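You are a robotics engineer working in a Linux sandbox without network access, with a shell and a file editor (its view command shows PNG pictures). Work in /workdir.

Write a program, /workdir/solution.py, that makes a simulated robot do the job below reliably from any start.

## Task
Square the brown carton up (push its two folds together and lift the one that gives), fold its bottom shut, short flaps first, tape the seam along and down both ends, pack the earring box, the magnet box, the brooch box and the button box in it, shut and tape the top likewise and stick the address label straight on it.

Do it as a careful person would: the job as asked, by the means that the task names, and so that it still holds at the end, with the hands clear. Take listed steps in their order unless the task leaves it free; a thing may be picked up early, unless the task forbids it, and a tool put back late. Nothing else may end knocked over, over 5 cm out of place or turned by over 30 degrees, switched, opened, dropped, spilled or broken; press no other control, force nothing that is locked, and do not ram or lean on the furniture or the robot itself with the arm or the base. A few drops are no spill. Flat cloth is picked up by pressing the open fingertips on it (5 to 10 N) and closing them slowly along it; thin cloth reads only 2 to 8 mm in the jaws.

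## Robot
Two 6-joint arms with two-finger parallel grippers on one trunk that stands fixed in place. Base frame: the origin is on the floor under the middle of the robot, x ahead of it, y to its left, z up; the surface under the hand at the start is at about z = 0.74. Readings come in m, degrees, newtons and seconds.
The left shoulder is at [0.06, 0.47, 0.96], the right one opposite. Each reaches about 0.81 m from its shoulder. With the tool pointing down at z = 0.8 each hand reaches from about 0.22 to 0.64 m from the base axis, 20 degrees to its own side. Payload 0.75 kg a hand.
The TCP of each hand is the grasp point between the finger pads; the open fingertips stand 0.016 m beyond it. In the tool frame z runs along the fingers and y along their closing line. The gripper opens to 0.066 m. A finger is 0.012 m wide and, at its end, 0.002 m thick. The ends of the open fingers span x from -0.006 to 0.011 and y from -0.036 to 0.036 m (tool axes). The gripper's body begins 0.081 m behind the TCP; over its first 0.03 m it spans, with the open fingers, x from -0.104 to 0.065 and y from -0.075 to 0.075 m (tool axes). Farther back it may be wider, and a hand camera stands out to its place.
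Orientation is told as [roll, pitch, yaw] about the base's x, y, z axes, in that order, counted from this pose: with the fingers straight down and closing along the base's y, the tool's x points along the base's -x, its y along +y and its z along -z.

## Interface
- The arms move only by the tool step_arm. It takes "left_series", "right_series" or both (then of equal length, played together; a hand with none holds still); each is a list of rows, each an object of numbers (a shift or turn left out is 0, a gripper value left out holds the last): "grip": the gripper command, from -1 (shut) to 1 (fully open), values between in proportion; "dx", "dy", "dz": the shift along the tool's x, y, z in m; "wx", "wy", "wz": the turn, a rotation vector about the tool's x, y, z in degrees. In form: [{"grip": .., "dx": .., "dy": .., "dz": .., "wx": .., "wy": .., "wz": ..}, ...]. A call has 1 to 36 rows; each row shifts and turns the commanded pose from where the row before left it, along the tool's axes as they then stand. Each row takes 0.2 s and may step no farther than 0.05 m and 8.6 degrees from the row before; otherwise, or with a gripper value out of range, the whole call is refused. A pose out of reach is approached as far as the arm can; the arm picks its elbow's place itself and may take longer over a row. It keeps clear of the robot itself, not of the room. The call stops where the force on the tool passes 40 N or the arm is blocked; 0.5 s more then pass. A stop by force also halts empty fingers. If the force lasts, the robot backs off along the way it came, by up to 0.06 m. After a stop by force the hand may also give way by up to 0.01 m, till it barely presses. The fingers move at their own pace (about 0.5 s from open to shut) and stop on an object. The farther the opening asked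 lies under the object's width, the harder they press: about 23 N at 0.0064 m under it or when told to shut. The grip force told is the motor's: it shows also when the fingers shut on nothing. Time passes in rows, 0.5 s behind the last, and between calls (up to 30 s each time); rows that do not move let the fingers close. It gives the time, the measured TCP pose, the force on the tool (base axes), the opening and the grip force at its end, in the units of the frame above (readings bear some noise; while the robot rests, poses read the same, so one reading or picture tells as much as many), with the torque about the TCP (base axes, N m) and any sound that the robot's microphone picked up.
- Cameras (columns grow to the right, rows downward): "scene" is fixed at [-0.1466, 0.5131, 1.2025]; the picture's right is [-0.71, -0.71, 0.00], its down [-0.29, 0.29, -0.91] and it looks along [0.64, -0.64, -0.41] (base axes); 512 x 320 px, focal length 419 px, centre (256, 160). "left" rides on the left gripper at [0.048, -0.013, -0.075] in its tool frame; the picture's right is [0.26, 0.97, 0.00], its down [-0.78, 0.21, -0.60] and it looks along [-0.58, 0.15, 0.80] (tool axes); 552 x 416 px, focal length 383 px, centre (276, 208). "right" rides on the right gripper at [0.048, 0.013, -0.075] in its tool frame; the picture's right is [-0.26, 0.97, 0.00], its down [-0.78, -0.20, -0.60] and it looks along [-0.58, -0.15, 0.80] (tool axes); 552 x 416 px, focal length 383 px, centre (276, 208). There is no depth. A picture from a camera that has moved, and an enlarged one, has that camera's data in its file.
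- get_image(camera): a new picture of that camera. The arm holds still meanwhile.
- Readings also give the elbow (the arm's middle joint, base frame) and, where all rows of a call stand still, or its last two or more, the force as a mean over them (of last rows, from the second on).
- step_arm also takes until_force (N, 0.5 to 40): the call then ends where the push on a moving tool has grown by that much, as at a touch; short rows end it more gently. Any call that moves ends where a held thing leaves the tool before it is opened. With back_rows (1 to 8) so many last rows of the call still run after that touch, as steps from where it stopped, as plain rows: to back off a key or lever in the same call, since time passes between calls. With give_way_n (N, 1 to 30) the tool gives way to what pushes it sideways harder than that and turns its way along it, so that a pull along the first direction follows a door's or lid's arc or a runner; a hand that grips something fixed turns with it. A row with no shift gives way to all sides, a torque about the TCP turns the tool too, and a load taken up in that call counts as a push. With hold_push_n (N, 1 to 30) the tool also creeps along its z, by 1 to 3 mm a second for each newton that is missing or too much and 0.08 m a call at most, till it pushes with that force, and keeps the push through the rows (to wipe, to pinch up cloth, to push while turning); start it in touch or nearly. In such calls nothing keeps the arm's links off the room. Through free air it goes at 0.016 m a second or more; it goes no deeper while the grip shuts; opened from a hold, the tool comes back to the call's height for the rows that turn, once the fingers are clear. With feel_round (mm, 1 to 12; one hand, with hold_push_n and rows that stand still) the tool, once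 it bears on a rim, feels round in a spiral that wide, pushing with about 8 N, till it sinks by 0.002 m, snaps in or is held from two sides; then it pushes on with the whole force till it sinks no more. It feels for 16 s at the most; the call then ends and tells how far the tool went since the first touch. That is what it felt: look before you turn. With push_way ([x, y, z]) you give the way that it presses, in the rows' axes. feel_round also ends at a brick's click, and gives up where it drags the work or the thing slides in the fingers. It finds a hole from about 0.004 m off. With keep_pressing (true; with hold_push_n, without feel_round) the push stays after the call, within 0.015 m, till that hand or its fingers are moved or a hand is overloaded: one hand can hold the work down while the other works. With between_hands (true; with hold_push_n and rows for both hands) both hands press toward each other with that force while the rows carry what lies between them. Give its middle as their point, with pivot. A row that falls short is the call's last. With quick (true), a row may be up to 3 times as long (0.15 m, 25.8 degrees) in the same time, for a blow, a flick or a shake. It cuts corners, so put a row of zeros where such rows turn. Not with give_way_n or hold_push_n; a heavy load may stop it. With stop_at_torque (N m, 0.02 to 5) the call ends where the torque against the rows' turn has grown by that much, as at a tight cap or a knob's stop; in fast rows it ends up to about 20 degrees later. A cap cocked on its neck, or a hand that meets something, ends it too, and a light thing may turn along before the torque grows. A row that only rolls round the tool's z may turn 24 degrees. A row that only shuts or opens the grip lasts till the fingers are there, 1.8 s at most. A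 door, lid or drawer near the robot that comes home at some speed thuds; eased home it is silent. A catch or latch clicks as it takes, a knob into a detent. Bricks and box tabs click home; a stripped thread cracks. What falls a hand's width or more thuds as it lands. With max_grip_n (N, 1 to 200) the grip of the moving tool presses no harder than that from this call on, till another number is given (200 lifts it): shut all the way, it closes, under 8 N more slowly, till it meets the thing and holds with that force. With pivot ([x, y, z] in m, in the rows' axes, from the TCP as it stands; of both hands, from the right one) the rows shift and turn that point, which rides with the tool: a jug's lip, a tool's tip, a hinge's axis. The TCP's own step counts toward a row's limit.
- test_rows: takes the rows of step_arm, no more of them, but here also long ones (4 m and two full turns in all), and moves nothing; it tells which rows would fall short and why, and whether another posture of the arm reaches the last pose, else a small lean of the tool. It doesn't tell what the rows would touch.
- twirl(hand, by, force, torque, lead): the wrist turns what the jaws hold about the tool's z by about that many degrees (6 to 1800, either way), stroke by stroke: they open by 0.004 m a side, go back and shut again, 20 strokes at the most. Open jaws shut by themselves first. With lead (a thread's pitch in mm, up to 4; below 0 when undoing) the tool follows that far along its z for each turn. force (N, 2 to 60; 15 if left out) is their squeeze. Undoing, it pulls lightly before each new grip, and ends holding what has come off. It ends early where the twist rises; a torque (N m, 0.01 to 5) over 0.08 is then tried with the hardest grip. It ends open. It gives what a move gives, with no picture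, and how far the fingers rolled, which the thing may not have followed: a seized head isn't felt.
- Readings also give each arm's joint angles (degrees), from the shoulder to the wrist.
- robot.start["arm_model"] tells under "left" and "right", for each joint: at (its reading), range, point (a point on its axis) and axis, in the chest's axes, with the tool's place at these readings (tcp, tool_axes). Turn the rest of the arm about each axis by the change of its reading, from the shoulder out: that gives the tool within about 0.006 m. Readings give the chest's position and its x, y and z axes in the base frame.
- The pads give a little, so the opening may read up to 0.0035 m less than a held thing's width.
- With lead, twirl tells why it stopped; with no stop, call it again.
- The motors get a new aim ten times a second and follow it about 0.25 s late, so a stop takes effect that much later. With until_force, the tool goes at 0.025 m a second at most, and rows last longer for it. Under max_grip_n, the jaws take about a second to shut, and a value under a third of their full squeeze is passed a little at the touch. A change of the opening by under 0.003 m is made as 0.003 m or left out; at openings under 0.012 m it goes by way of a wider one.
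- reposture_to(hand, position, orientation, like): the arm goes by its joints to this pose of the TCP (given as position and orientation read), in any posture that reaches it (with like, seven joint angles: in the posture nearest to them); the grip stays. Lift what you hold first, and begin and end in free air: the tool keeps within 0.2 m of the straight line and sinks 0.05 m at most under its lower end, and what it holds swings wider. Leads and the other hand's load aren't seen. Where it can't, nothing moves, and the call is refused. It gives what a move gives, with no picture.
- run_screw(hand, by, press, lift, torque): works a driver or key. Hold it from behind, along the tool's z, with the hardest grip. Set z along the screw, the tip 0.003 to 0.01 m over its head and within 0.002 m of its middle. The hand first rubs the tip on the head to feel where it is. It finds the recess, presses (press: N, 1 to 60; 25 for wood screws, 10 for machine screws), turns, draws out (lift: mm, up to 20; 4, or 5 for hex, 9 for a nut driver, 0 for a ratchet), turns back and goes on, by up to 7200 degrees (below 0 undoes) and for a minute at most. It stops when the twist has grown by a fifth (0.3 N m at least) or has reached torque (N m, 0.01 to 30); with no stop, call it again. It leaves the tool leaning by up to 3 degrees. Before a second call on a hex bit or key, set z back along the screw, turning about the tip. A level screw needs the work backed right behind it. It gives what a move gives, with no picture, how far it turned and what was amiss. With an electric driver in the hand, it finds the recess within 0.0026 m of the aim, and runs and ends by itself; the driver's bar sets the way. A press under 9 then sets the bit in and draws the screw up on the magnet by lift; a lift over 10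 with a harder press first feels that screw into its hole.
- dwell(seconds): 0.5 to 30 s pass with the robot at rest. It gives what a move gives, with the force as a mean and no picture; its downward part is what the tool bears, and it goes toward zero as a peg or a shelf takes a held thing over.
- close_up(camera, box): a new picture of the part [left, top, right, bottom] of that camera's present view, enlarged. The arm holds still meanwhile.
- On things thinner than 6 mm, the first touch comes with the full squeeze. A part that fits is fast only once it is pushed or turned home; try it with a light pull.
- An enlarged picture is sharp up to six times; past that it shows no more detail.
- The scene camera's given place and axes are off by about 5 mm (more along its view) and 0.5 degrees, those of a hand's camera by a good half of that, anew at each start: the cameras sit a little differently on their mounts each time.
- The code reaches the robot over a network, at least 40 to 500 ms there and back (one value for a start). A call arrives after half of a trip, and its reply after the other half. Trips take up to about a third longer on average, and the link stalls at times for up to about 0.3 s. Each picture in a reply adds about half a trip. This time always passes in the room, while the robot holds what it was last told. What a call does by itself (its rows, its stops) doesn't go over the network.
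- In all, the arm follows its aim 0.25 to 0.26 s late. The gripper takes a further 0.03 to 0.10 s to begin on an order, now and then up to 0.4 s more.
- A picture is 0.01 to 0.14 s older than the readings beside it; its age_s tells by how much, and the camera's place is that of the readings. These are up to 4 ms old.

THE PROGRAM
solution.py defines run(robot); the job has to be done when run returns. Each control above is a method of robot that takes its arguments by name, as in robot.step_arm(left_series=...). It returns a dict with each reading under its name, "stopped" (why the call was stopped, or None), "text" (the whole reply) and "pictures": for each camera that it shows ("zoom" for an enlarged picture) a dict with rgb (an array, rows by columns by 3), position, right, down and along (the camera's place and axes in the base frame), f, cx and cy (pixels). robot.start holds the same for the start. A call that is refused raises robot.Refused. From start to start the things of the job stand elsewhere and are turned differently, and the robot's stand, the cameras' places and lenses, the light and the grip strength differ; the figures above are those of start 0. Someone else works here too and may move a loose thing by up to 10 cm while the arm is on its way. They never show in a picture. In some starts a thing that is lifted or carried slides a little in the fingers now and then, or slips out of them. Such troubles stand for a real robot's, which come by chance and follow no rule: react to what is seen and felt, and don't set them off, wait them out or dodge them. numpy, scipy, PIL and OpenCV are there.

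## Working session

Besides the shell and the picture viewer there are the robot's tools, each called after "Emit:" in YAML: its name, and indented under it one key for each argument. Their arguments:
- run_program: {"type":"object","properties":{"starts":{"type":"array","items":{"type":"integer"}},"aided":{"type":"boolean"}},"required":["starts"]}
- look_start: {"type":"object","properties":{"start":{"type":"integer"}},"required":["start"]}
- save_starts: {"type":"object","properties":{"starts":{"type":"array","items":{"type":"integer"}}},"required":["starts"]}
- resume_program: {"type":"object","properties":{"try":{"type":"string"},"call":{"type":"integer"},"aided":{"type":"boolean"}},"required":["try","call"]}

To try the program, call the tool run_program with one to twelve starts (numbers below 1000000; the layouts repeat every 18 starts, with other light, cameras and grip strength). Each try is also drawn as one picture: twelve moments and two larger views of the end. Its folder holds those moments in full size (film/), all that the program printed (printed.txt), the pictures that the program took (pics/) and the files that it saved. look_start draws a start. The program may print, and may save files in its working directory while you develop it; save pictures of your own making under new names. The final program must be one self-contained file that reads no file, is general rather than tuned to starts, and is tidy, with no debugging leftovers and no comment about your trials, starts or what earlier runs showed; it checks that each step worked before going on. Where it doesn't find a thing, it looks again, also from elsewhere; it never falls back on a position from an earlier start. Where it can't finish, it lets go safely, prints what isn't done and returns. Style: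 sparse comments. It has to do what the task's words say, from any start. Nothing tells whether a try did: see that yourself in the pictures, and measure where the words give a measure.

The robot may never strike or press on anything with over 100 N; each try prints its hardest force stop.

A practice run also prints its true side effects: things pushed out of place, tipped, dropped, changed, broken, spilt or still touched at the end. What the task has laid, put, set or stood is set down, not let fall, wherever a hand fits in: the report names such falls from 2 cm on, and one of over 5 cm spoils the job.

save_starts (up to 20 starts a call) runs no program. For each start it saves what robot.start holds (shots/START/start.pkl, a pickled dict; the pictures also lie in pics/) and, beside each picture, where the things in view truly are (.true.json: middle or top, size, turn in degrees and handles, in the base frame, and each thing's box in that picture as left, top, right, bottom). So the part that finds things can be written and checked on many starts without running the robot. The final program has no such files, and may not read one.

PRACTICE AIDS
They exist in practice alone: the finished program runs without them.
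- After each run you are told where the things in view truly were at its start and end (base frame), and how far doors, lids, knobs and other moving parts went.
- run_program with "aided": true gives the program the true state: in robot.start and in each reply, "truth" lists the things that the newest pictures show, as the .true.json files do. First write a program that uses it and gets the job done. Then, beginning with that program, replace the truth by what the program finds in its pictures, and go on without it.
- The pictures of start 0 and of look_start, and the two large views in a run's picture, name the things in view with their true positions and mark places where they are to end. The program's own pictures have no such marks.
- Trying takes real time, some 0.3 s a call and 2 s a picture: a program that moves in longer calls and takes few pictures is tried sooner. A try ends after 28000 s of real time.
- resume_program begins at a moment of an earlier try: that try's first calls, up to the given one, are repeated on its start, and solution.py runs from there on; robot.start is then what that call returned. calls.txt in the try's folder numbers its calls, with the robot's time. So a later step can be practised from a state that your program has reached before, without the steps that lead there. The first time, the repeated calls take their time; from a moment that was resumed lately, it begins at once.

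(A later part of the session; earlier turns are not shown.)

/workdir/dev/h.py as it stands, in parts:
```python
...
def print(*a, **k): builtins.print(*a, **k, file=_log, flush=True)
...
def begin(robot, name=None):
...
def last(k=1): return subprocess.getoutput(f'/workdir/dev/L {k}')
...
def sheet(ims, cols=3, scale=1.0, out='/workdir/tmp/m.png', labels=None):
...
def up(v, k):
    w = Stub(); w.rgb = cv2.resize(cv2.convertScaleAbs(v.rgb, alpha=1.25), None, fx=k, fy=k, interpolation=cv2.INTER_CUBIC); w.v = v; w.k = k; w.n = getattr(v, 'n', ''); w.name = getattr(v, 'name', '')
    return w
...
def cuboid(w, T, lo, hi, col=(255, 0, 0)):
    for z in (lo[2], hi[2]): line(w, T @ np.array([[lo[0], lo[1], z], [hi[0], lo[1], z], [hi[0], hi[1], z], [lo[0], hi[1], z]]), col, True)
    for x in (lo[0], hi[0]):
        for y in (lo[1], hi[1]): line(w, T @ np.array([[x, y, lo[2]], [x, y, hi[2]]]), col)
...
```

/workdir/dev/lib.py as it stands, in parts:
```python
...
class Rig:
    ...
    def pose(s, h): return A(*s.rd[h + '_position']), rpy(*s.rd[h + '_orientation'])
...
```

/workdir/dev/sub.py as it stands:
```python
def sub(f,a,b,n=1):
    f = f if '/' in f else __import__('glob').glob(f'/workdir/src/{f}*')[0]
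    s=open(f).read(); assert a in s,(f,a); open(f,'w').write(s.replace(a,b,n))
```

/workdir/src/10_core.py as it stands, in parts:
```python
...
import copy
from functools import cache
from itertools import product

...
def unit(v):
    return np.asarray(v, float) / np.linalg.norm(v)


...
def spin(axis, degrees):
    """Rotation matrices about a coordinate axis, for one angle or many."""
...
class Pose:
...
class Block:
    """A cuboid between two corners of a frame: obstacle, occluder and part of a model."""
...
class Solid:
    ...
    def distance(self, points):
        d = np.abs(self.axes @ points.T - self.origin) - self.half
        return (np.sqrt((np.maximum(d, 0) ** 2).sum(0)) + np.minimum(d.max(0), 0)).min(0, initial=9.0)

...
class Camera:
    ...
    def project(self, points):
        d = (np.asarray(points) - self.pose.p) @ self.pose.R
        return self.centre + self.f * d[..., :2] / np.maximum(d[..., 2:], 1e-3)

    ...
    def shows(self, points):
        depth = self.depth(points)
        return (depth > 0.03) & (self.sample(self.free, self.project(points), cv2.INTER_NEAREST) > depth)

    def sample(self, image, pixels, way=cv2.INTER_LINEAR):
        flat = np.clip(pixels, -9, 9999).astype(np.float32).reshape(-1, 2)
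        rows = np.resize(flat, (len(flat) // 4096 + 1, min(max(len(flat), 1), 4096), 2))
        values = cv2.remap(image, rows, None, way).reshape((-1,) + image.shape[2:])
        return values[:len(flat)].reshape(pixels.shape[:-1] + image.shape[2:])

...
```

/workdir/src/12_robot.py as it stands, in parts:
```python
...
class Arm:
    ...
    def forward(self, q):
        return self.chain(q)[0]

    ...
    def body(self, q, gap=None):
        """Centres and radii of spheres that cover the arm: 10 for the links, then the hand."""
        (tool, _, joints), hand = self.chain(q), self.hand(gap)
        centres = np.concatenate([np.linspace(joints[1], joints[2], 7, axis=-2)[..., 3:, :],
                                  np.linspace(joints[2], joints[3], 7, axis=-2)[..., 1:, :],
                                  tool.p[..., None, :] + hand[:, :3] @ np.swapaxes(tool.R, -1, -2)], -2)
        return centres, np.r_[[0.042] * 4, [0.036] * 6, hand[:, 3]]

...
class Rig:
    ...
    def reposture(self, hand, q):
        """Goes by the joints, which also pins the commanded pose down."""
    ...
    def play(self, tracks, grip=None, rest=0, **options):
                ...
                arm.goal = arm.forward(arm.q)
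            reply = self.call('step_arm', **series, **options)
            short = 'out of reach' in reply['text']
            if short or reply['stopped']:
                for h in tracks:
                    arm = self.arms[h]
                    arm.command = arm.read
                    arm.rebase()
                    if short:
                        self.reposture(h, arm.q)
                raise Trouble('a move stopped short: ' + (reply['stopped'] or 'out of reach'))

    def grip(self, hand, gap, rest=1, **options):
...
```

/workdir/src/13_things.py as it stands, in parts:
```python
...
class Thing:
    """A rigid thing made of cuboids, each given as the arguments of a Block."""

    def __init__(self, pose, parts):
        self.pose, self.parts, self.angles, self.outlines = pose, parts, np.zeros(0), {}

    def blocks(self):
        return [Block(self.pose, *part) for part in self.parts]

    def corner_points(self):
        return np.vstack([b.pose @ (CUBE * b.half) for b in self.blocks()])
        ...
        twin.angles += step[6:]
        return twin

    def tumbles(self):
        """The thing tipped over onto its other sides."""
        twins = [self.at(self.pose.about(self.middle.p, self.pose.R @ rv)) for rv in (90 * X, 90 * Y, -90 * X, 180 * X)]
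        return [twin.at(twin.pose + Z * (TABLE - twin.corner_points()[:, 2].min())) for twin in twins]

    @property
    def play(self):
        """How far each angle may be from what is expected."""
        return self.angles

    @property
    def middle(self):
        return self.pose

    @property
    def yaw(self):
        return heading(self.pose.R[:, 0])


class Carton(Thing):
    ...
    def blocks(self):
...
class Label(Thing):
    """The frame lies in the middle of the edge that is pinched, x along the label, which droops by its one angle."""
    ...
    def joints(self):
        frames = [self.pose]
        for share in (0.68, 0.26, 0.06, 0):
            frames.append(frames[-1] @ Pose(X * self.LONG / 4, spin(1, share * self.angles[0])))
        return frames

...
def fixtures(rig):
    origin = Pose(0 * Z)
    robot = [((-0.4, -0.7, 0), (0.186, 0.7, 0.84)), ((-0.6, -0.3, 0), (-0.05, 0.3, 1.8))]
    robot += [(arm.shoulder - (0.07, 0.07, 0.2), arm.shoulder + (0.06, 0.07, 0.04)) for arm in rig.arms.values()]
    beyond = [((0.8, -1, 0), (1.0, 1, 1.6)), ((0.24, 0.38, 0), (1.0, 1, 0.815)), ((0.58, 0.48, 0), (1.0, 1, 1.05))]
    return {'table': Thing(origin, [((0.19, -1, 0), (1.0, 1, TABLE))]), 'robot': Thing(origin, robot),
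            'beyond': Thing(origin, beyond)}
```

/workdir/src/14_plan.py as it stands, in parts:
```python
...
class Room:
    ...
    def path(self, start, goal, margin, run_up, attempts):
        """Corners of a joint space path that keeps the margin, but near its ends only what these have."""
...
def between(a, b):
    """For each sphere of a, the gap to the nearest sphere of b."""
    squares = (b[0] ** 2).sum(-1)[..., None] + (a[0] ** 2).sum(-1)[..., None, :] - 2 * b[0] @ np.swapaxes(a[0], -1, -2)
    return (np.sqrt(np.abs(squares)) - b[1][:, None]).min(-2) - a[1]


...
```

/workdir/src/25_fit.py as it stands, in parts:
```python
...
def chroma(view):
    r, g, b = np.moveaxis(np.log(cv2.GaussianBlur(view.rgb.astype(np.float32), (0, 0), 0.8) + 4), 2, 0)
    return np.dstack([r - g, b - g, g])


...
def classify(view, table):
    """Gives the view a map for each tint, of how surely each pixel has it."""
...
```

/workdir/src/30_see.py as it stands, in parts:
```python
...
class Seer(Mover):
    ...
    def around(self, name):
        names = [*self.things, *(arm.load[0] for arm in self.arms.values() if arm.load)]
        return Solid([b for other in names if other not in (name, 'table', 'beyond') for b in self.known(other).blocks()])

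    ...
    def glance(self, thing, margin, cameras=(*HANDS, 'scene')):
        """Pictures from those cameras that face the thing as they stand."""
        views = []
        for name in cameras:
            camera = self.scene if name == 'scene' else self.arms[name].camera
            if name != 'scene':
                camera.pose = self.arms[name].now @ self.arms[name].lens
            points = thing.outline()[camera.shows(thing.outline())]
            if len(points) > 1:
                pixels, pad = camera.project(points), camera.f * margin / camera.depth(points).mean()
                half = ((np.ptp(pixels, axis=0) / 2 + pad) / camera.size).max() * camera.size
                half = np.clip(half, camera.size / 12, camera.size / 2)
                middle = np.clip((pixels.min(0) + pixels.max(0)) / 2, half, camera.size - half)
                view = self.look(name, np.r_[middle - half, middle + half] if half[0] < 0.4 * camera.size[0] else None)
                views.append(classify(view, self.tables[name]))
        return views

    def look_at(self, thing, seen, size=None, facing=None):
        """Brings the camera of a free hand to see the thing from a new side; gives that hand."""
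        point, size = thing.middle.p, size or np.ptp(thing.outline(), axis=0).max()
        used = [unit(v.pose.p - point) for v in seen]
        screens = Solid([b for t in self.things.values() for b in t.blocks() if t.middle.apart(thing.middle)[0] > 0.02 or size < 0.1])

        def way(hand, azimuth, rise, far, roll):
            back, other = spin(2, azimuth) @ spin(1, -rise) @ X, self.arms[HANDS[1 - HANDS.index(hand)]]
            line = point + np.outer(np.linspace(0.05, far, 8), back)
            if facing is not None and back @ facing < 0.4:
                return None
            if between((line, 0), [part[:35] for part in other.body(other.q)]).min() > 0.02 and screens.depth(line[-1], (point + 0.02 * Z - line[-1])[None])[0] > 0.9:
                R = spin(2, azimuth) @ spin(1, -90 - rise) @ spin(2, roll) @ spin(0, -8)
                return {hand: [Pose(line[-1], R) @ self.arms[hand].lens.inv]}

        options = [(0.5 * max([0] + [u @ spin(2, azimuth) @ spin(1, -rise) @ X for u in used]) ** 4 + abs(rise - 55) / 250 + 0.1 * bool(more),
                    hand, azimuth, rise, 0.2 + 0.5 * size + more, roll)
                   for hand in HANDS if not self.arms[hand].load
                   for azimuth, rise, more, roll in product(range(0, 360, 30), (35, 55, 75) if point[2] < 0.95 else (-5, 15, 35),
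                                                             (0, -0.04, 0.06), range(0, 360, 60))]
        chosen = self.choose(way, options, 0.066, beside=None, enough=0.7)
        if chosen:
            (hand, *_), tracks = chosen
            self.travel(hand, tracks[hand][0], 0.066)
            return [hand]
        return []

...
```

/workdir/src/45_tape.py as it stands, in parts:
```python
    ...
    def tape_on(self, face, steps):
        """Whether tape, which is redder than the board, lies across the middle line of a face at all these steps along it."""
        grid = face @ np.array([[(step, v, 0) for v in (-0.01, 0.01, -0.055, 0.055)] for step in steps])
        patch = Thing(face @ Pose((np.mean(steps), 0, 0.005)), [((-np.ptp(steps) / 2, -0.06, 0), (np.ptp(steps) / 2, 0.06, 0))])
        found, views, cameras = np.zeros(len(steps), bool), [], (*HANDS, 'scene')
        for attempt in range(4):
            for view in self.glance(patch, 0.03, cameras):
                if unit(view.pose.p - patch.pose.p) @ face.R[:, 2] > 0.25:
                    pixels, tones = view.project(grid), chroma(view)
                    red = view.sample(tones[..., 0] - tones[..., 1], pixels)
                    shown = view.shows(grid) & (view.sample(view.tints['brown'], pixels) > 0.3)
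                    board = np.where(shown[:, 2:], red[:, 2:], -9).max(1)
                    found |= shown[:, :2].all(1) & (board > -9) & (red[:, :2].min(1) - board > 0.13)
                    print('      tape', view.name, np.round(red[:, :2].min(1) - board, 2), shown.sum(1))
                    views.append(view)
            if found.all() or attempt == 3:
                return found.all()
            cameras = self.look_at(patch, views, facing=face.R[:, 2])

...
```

Emit:
resume_program:
  try: "072_start1"
  call: 442
  aided: true

```text
start 1: the program crashed; ended at 998 s after 13 calls; force stops 0; side effects: order label is still touched; picture: runs/078_start1/film.png
truly, at the start (base frame, m): brown carton middle [0.426, -0.021, 0.742], turned -97.0 degrees; earring box middle [0.309, 0.33, 0.753], turned -161.0 degrees; brown carton inside top [0.384, -0.016, 0.818], turned -97.0 degrees; magnet box middle [0.36, 0.175, 0.755], turned -72.0 degrees; brooch box middle [0.467, 0.209, 0.752], turned 169.0 degrees; button box middle [0.445, 0.319, 0.754], turned 4.0 degrees; address label middle [0.567, 0.21, 0.815], turned -76.0 degrees; brown carton front bottom flap middle [0.34, -0.011, 0.742], turned to 0.0 degrees (shut 90.0, open 0.0); brown carton left bottom flap middle [0.348, 0.018, 0.748], turned to 0.0 degrees (shut 90.0, open 0.0); brown carton back bottom flap middle [0.323, -0.16, 0.751], turned to 0.0 degrees (shut 90.0, open 0.0); brown carton left wall middle [0.43, 0.009, 0.748], turned to 2.0 degrees (shut 90.0, open 0.0); brown carton back wall middle [0.409, -0.17, 0.751], turned to 178.0 degrees (shut 90.0, open 0.0); brown carton left top flap middle [0.511, -0.001, 0.748], turned to 0.0 degrees (shut 90.0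, open 0.0); brown carton front top flap middle [0.512, -0.031, 0.742], turned to 0.0 degrees (shut 90.0, open 0.0); brown carton back top flap middle [0.495, -0.18, 0.751], turned to 0.0 degrees (shut 90.0, open 0.0); carton leaflet middle [0.684, -0.096, 0.873], turned -101.0 degrees
truly, at the end (base frame, m): brown carton middle [0.355, -0.193, 0.864], turned -40.0 degrees; earring box middle [0.309, 0.33, 0.753], turned -161.0 degrees; brown carton inside top [0.404, -0.134, 0.906], turned -40.0 degrees; magnet box middle [0.271, 0.249, 0.755], turned -88.0 degrees; brooch box middle [0.361, 0.252, 0.752], turned -90.0 degrees; button box middle [0.445, 0.319, 0.754], turned 4.0 degrees; address label middle [0.394, -0.171, 0.966], turned -130.0 degrees; brown carton front bottom flap middle [0.379, -0.164, 0.912], turned to 90.2 degrees (shut 90.0, open 0.0); brown carton left bottom flap middle [0.353, -0.093, 0.908], turned to 90.0 degrees (shut 90.0, open 0.0); brown carton back bottom flap middle [0.434, -0.109, 0.912], turned to 90.3 degrees (shut 90.0, open 0.0); brown carton right bottom flap middle [0.46, -0.179, 0.908], turned to 90.0 degrees (shut 90.0, open 0.0); brown carton left wall middle [0.325, -0.067, 0.864], turned to 87.4 degrees (shut 90.0, open 0.0); brown carton right wall middle [0.488, -0.205, 0.864], turned to 87.4 degrees (shut 90.0, open 0.0); brown carton back wall middle [0.459, -0.08, 0.864], turned to 92.6 degrees (shut 90.0, open 0.0); brown carton front top flap middle [0.355, -0.192, 0.778], turned to 1.4 degrees (shut 90.0, open 0.0); brown carton left top flap middle [0.326, -0.068, 0.782], turned to 1.2 degrees (shut 90.0, open 0.0)
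truly, parts that move: brown carton front bottom flap turns from 90 (shut) to 0 (open) degrees: 0 at the start, 0 to 90.2 on the way, 90.2 at the end; brown carton left bottom flap turns from 90 (shut) to 0 (open) degrees: 0 at the start, 0 to 90 on the way, 90 at the end; brown carton back bottom flap turns from 90 (shut) to 0 (open) degrees: 0 at the start, 0 to 90.3 on the way, 90.3 at the end; brown carton left wall turns from 90 (shut) to 0 (open) degrees: 2 at the start, 2 to 87.4 on the way, 87.4 at the end; brown carton back wall turns from 90 (shut) to 0 (open) degrees: 178 at the start, 92.6 to 178 on the way, 92.6 at the end; brown carton left top flap turns from 90 (shut) to 0 (open) degrees: 0 at the start, 0 to 1.2 on the way, 1.2 at the end; brown carton front top flap turns from 90 (shut) to 0 (open) degrees: 0 at the start, 0 to 1.4 on the way, 1.4 at the end; brown carton back top flap turns from 90 (shut) to 0 (open) degrees: 0 at the start, 0 to 0.2 on the way, 0.2 at the end
Traceback (most recent call last):
  File "solution.py", line 19, in run
    a=g.lay_label()
  File "m.py", line 2025, in lay_label
    self.observe('label')
    ~~~~~~~~~~~~^^^^^^^^^
  File "/workdir/dev/t.py", line 77, in w
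    try: r = f(g, name, *a, **k)
             ~^^^^^^^^^^^^^^^^^^
  File "m.py", line 1315, in observe
    fit = self.best_fit(name, [thing, *others], views, spread, angles)
  File "/workdir/dev/t.py", line 71, in best_
    def best_(g, *a, **k): LAST['fit'] = f = _best(g, *a, **k); return f
                                             ~~~~~^^^^^^^^^^^^
  File "m.py", line 1246, in best_fit
    guesses = [guess.changed(vec(slid, 0, slid, 0, swing, 0), arm.now)
               ~~~~~~~~~~~~~^^^^^^^^^^^^^^^^^^^^^^^^^^^^^^^^^^^^^^^^^^
  File "m.py", line 514, in changed
    twin.angles += step[6:]
ValueError: non-broadcastable output operand with shape (1,) doesn't match the broadcast shape (0,)
```

```bash
cd /workdir; sed -i "s/guess.changed(vec(slid, 0, slid, 0, swing, 0), arm.now)/guess.changed(np.r_[slid, 0, slid, 0, swing, 0, 0 * guess.angles], arm.now)/" src/30_see.py
```

```text
(no output)
```

Emit:
resume_program:
  try: "072_start1"
  call: 442
  aided: true

```text
start 1: the program crashed; ended at 1021 s after 20 calls; force stops 0; side effects: order label is still touched; picture: runs/079_start1/film.png
truly, at the start (base frame, m): brown carton middle [0.426, -0.021, 0.742], turned -97.0 degrees; earring box middle [0.309, 0.33, 0.753], turned -161.0 degrees; brown carton inside top [0.384, -0.016, 0.818], turned -97.0 degrees; magnet box middle [0.36, 0.175, 0.755], turned -72.0 degrees; brooch box middle [0.467, 0.209, 0.752], turned 169.0 degrees; button box middle [0.445, 0.319, 0.754], turned 4.0 degrees; address label middle [0.567, 0.21, 0.815], turned -76.0 degrees; brown carton front bottom flap middle [0.34, -0.011, 0.742], turned to 0.0 degrees (shut 90.0, open 0.0); brown carton left bottom flap middle [0.348, 0.018, 0.748], turned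 to 0.0 degrees (shut 90.0, open 0.0); brown carton back bottom flap middle [0.323, -0.16, 0.751], turned to 0.0 degrees (shut 90.0, open 0.0); brown carton left wall middle [0.43, 0.009, 0.748], turned to 2.0 degrees (shut 90.0, open 0.0); brown carton back wall middle [0.409, -0.17, 0.751], turned to 178.0 degrees (shut 90.0, open 0.0); brown carton left top flap middle [0.511, -0.001, 0.748], turned to 0.0 degrees (shut 90.0, open 0.0); brown carton front top flap middle [0.512, -0.031, 0.742], turned to 0.0 degrees (shut 90.0, open 0.0); brown carton back top flap middle [0.495, -0.18, 0.751], turned to 0.0 degrees (shut 90.0, open 0.0); carton leaflet middle [0.684, -0.096, 0.873], turned -101.0 degrees
truly, at the end (base frame, m): brown carton middle [0.355, -0.193, 0.864], turned -40.0 degrees; earring box middle [0.309, 0.33, 0.753], turned -161.0 degrees; brown carton inside top [0.404, -0.134, 0.906], turned -40.0 degrees; magnet box middle [0.271, 0.249, 0.755], turned -88.0 degrees; brooch box middle [0.361, 0.252, 0.752], turned -90.0 degrees; button box middle [0.445, 0.319, 0.754], turned 4.0 degrees; address label middle [0.394, -0.174, 0.966], turned -131.0 degrees; brown carton front bottom flap middle [0.379, -0.164, 0.912], turned to 90.2 degrees (shut 90.0, open 0.0); brown carton left bottom flap middle [0.353, -0.093, 0.908], turned to 90.0 degrees (shut 90.0, open 0.0); brown carton back bottom flap middle [0.434, -0.109, 0.912], turned to 90.3 degrees (shut 90.0, open 0.0); brown carton left wall middle [0.325, -0.067, 0.864], turned to 87.4 degrees (shut 90.0, open 0.0); brown carton back wall middle [0.459, -0.08, 0.864], turned to 92.6 degrees (shut 90.0, open 0.0); brown carton right wall middle [0.488, -0.205, 0.864], turned to 87.4 degrees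 (shut 90.0, open 0.0); brown carton left top flap middle [0.326, -0.068, 0.782], turned to 1.2 degrees (shut 90.0, open 0.0); brown carton back top flap middle [0.459, -0.08, 0.778], turned to 0.2 degrees (shut 90.0, open 0.0); red tape gun middle [0.494, -0.438, 0.769], turned 25.0 degrees
truly, parts that move: brown carton front bottom flap turns from 90 (shut) to 0 (open) degrees: 0 at the start, 0 to 90.2 on the way, 90.2 at the end; brown carton left bottom flap turns from 90 (shut) to 0 (open) degrees: 0 at the start, 0 to 90 on the way, 90 at the end; brown carton back bottom flap turns from 90 (shut) to 0 (open) degrees: 0 at the start, 0 to 90.3 on the way, 90.3 at the end; brown carton left wall turns from 90 (shut) to 0 (open) degrees: 2 at the start, 2 to 87.4 on the way, 87.4 at the end; brown carton back wall turns from 90 (shut) to 0 (open) degrees: 178 at the start, 92.6 to 178 on the way, 92.6 at the end; brown carton left top flap turns from 90 (shut) to 0 (open) degrees: 0 at the start, 0 to 1.2 on the way, 1.2 at the end; brown carton front top flap turns from 90 (shut) to 0 (open) degrees: 0 at the start, 0 to 1.4 on the way, 1.4 at the end; brown carton back top flap turns from 90 (shut) to 0 (open) degrees: 0 at the start, 0 to 0.2 on the way, 0.2 at the end
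Traceback (most recent call last):
  File "solution.py", line 19, in run
    a=g.lay_label()
  File "m.py", line 2025, in lay_label
    self.observe('label')
    ~~~~~~~~~~~~^^^^^^^^^
  File "/workdir/dev/t.py", line 77, in w
    try: r = f(g, name, *a, **k)
             ~^^^^^^^^^^^^^^^^^^
  File "m.py", line 1327, in observe
    views += self.glance(aim, 0.15, self.look_at(aim, views, size=0.3 if attempt > 2 else None) + ['scene'] * (not arm))
                                    ~~~~~~~~~~~~^^^^^^^^^^^^^^^^^^^^^^^^^^^^^^^^^^^^^^^^^^^^^^^
  File "m.py", line 1297, in look_at
    self.travel(hand, tracks[hand][0], 0.066)
    ~~~~~~~~~~~^^^^^^^^^^^^^^^^^^^^^^^^^^^^^^
  File "m.py", line 823, in travel
    self.play({hand: track}, rest=1)
    ~~~~~~~~~^^^^^^^^^^^^^^^^^^^^^^^
  File "m.py", line 456, in play
    self.reposture(h, arm.q)
    ~~~~~~~~~~~~~~^^^^^^^^^^
  File "m.py", line 390, in reposture
    self.call('reposture_to', hand=hand, position=aim.p.tolist(), orientation=angles.tolist(),
    ~~~~~~~~~^^^^^^^^^^^^^^^^^^^^^^^^^^^^^^^^^^^^^^^^^^^^^^^^^^^^^^^^^^^^^^^^^^^^^^^^^^^^^^^^^
  File "/workdir/dev/h.py", line 16, in call
    r = _call(s, name, **k); s.n = getattr(s, 'n', 0) + 1; note(s, r)
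  File "m.py", line 361, in call
    reply = getattr(self.robot, name)(**arguments)
Refused: it found no way there; nothing moved
```

```bash
cd /workdir; cat $(dev/L)/log.txt | cut -c1-220
```

```text
#442 take the label: [22, -90] {l: (25, 18)} 0s
   unm #445-446 feeder [595,212,743] yaw -77 d1 a0.92/169 s1.1 err [0,0,0] -0.2 0s
#451 hold the label up: [-1, 27] {l: (29, 30)} 0s
   TEXT 461 ["right hand out of reach, approached as far as the arm can: row 24 (row 24: the arm would meet the robot's body; short by 0.005 m and 5.0 degrees)"]
   obs #453-461 label [356,-146,1004] yaw -41 d4 a0.12/167 s6.8 err [0,-1,2] yaw 0.8 droop 14 true 41 [0.931, 1.0] 1s
```

```bash
cd /workdir; awk '$1>=453 {print $1,$2,"cmd",$3,$4,$5,$6,$7,$8,"read",$9,$10,$11,$12,$13,$14,"F",$15,$16,$17}' $(dev/L)/lag.txt | cut -c1-200; cat > tmp/a.py <<'E'
import sys; sys.path.insert(0,'/workdir/dev')
from t import *
g=begin(None,'seal_1')
L=np.loadtxt(last()+'/lag.txt'); a=g.right; q=L[-1,8:14]; qc=L[-1,2:8]
for q in (q,qc):
    c,r=a.body(q[None]); c=c[0]
    T=Solid(g.things['robot'].blocks()); d=T.distance(c)-r
    for i in np.argsort(d)[:4]: print(i,c[i],r[i],d[i])
    print(between((c[:7],r[:7]),(c[12:],r[12:])), a.forward(q).p, a.forward(q).R[:,2])
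    print(c[[3,9,25]])
E
python3 -B tmp/a.py; dev/sv -c 3 -s 0.8 -6
```

```text
456.0 -1.0 cmd -1.494 -13.31 120.412 64.085 82.939 -12.799 read -1.363 -11.793 120.416 63.694 82.962 -12.747 F 10.9 -1.2 1.1
458.0 -1.0 cmd 76.661 10.464 144.923 -57.626 92.091 50.492 read 76.279 10.477 144.552 -57.235 91.513 50.54 F 1.7 1.7 5.0
459.0 -1.0 cmd 93.967 15.402 150.36 -84.442 94.03 64.472 read 94.467 15.891 150.118 -83.589 93.817 64.88 F -0.6 3.2 4.4
461.0 -1.0 cmd 12.74 -8.375 137.912 22.952 78.083 99.18 read 35.853 -3.963 140.912 -12.236 80.947 90.452 F -0.6 1.0 -6.8
27 [ 0.2013 -0.4174  0.8598] 0.007 0.018024036084852212
28 [ 0.2093 -0.4089  0.8697] 0.011 0.026753717341024667
31 [ 0.1579 -0.4509  0.9026] 0.007 0.030938853237797333
32 [ 0.1622 -0.4453  0.9162] 0.011 0.031191139181501275
[0.1033 0.1414 0.1843 0.2298 0.1921 0.1514 0.1159] [ 0.1853 -0.4311  0.8894] [-0.362  -0.5198 -0.7738]
[[ 0.0917 -0.4471  1.2634]
 [ 0.2577 -0.3271  1.0442]
 [ 0.2838 -0.4291  0.9907]]
34 [ 0.1877 -0.3764  0.9732] 0.022 0.04971887696230735
13 [ 0.1848 -0.3978  1.0052] 0.014 0.05102658910521611
33 [ 0.1797 -0.3657  0.9513] 0.016 0.05280257536635809
27 [ 0.2286 -0.355   0.8837] 0.007 0.05402859780858358
[0.118  0.1517 0.1914 0.2347 0.197  0.1562 0.1171] [ 0.2033 -0.3594  0.9093] [-0.4882  0.2808 -0.8263]
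[[ 0.0753 -0.4665  1.2655]
 [ 0.3009 -0.4155  1.0745]
 [ 0.2449 -0.4703  0.9862]]
```

View /workdir/tmp/m.png

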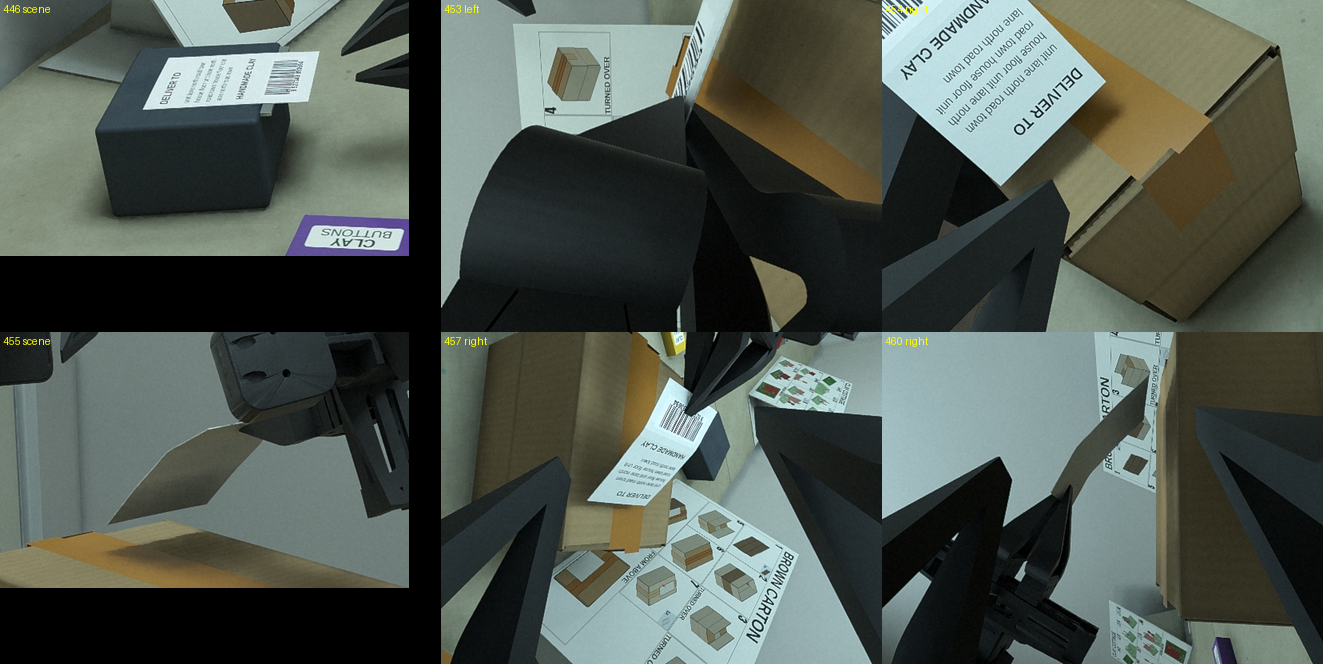

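```bash
cd /workdir; cat > tmp/e.py <<'E'
from sub import sub
sub('13', """    robot += [(arm.shoulder - (0.07, 0.07, 0.2), arm.shoulder + (0.06, 0.07, 0.04)) for arm in rig.arms.values()]
""", """    robot += [(arm.shoulder - (0.2, half, 0.2), arm.shoulder + (ahead, half, top))
              for arm in rig.arms.values() for ahead, half, top in ((0.06, 0.07, 0.04), (0.115, 0.115, -0.045))]
""")
sub('13', '''    """A rigid thing made of cuboids, each given as the arguments of a Block."""
''', '''    """A rigid thing made of cuboids, each given as the arguments of a Block; one with a face is to be seen from that side only."""
    face = None
''')
sub('13', """    @property
    def middle(self):
        return self.joints()[2]
""", """    @property
    def middle(self):
        return self.joints()[2]

    @property
    def face(self):
        return self.middle.R[:, 2]
""")
sub('30', """            if len(points) > 1:
""", """            if len(points) > 1 and thing.faces(camera.pose.p):
""")
sub('13', """    def tumbles(self):
        \"\"\"The thing tipped""", """    def faces(self, eye):
        return self.face is None or unit(eye - self.middle.p) @ self.face > 0.3

    def tumbles(self):
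        \"\"\"The thing tipped""")
sub('30', "def look_at(self, thing, seen, size=None, facing=None):", "def look_at(self, thing, seen, size=None):")
sub('30', """            if facing is not None and back @ facing < 0.4:
""", """            if thing.face is not None and back @ thing.face < 0.5:
""")
sub('30', "(35, 55, 75) if point[2] < 0.95 else (-5, 15, 35)", "(-5, 15, 35) if point[2] > 1.02 else (35, 55, 75)")
sub('45', """        found, views, cameras = np.zeros(len(steps), bool), [], (*HANDS, 'scene')
        for attempt in range(4):
            for view in self.glance(patch, 0.03, cameras):
                if unit(view.pose.p - patch.pose.p) @ face.R[:, 2] > 0.25:
                    pixels, tones = view.project(grid), chroma(view)
                    red = view.sample(tones[..., 0] - tones[..., 1], pixels)
                    shown = view.shows(grid) & (view.sample(view.tints['brown'], pixels) > 0.3)
                    board = np.where(shown[:, 2:], red[:, 2:], -9).max(1)
                    found |= shown[:, :2].all(1) & (board > -9) & (red[:, :2].min(1) - board > 0.13)
                    print('      tape', view.name, np.round(red[:, :2].min(1) - board, 2), shown.sum(1))
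                    views.append(view)
""", """        patch.face = face.R[:, 2]
        found, views, cameras = np.zeros(len(steps), bool), [], (*HANDS, 'scene')
        for attempt in range(4):
            for view in self.glance(patch, 0.03, cameras):
                pixels, tones = view.project(grid), chroma(view)
                red = view.sample(tones[..., 0] - tones[..., 1], pixels)
                shown = view.shows(grid) & (view.sample(view.tints['brown'], pixels) > 0.3)
                board = np.where(shown[:, 2:], red[:, 2:], -9).max(1)
                found |= shown[:, :2].all(1) & (board > -9) & (red[:, :2].min(1) - board > 0.13)
                print('      tape', view.name, np.round(red[:, :2].min(1) - board, 2), shown.sum(1))
                views.append(view)
""")
sub('45', "self.look_at(patch, views, facing=face.R[:, 2])", "self.look_at(patch, views)")
sub('12', """                    if short:
                        self.reposture(h, arm.q)
""", """                    if short:
                        with suppress(self.robot.Refused):
                            self.reposture(h, arm.q)
""")
sub('10', "from functools import cache\n", "from contextlib import suppress\nfrom functools import cache\n")
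E
PYTHONPATH=dev python3 tmp/e.py
cat > tmp/a.py <<'E'
import sys; sys.path.insert(0,'/workdir/dev')
from t import *
g=begin(None,'seal_1'); V=views('079_start1')
T=Solid(g.things['robot'].blocks()); L=np.loadtxt('/workdir/runs/079_start1/lag.txt'); c,r=g.right.body(L[-1,8:14][None]); print((T.distance(c[0])-r).min())
lab=Label(Pose((0.356,-0.146,1.004),spin(2,-41)@spin(1,27)),14)
for n in (454,457):
    v=classify(V[n],g.tables[V[n].name])
    f=Fit(lab,[v],g.around('label'),np.r_[.008,.008,.003,2,2,5,7]); print(n,f.agreement,len(f.hits),f.doubt,f.moved)
f=Fit(lab,[V[454],V[457]],g.around('label'),np.r_[.008,.008,.003,2,2,5,7]); print(n,f.agreement,len(f.hits),f.doubt,f.moved)
ims=[]
for n in (454,457):
    v=V[n]; w=up(v,1)
    for b in f.thing.blocks(): cuboid(w,b.pose,-b.half,b.half)
    ims+=[w,np.dstack([(v.tints[k]*255).astype(np.uint8) for k in ('paper','grey','table')])]
    px=v.project(lab.joints()[3]@vec(0.02,0.033,0)); print(chroma(v)[int(px[1]),int(px[0])]-g.tables[v.name])
sheet(ims,2,0.9)
E
python3 -B tmp/a.py
```

```text
-0.019395635396252046
454 0.0 27 [0.008 0.008 0.003 2.    2.    5.    7.   ] [0. 0. 0. 0. 0. 0. 0.]
457 0.041666666666666664 44 [0.0046 0.008  0.0029 1.9832 1.9984 4.7081 6.9381] [-0.0078 -0.0009 -0.0011 -0.317  -0.0136  2.0608  0.695 ]
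457 0.013513513513513514 70 [0.0047 0.0079 0.0029 1.9829 1.9984 4.711  6.9395] [-0.0076 -0.0009 -0.001  -0.3122 -0.0127  2.0121  0.6882]
[-0.025   0.1344  0.3749]
[-0.0465  0.1297  0.1672]
```

View /workdir/tmp/m.png

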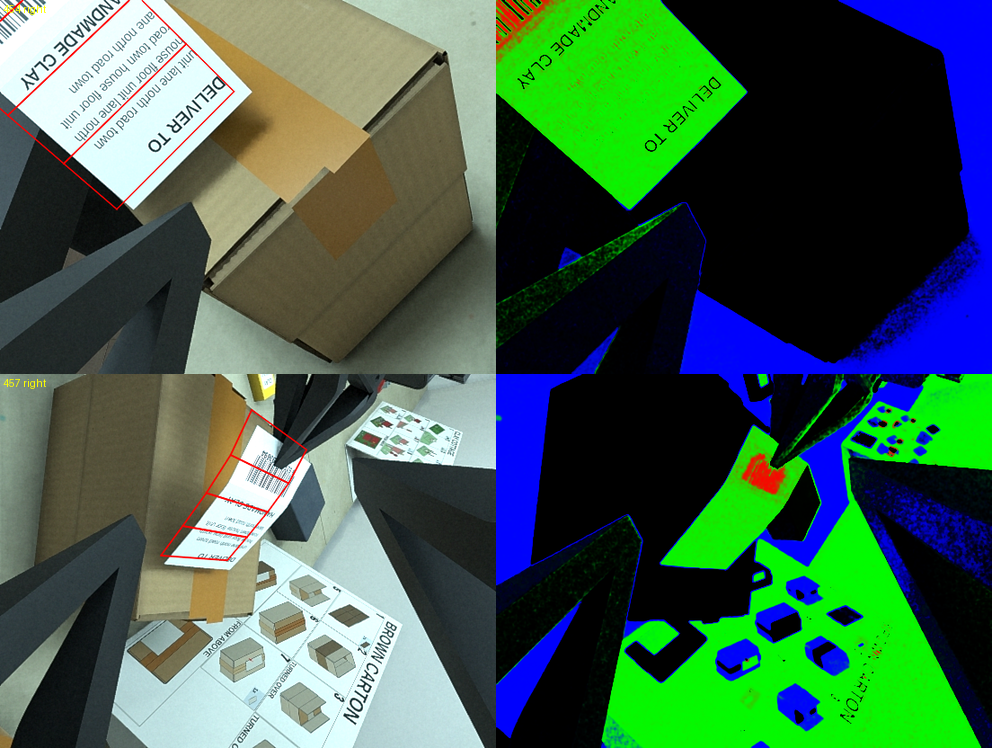

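```bash
cd /workdir; cat > tmp/e.py <<'E'
from sub import sub
sub('25', "orange=0.6 * brown + orange + view.tints['red'])", "orange=0.6 * brown + orange + view.tints['red'],\n                      white=view.tints['paper'] + view.tints['grey'])")
sub('13', "0.0003), 'paper') for frame", "0.0003), 'white') for frame")
E
PYTHONPATH=dev python3 tmp/e.py; python3 -B tmp/a.py; dev/all | cut -c1-200
```

```text
-0.019395635396252046
454 0.8709677419354839 27 [0.002  0.0018 0.0024 1.8936 1.9046 2.1814 4.0566] [ 0.0025 -0.002  -0.0006  0.1624 -0.012   0.7297  1.4134]
457 0.9215686274509803 47 [0.0016 0.0025 0.002  1.3143 1.2474 0.9433 2.2039] [ 0.0022 -0.0019  0.0003  0.1778 -0.6396  0.089   2.0985]
457 0.9487179487179487 74 [0.0011 0.0013 0.0013 1.1979 1.2293 0.7267 2.1221] [ 0.0025 -0.002  -0.0001  0.2775 -0.5996  0.1788  2.1862]
[-0.025   0.1344  0.3749]
[-0.0465  0.1297  0.1672]
0: == label 409 ok (17s)
1: == label 415 ok (16s)
2: == label 397 ok (16s)
3: == label 380 ok (16s)
4: == label 396 ok (18s)
5: == label 364 ok (14s)
6: == label 427 ok (19s)
7: == label 417 ok (17s)
8: == label 372 ok (14s)
9: == label 412 ok (20s)
10: == label 420 ok (20s)
11: == label 406 ok (15s)
12: == label 406 ok (21s)
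13: == label 391 ok (14s)
14: == label 420 ok (21s)
15: == label 381 ok (16s)
16: == label 361 ok (14s)
17: == label 412 ok (22s)
```

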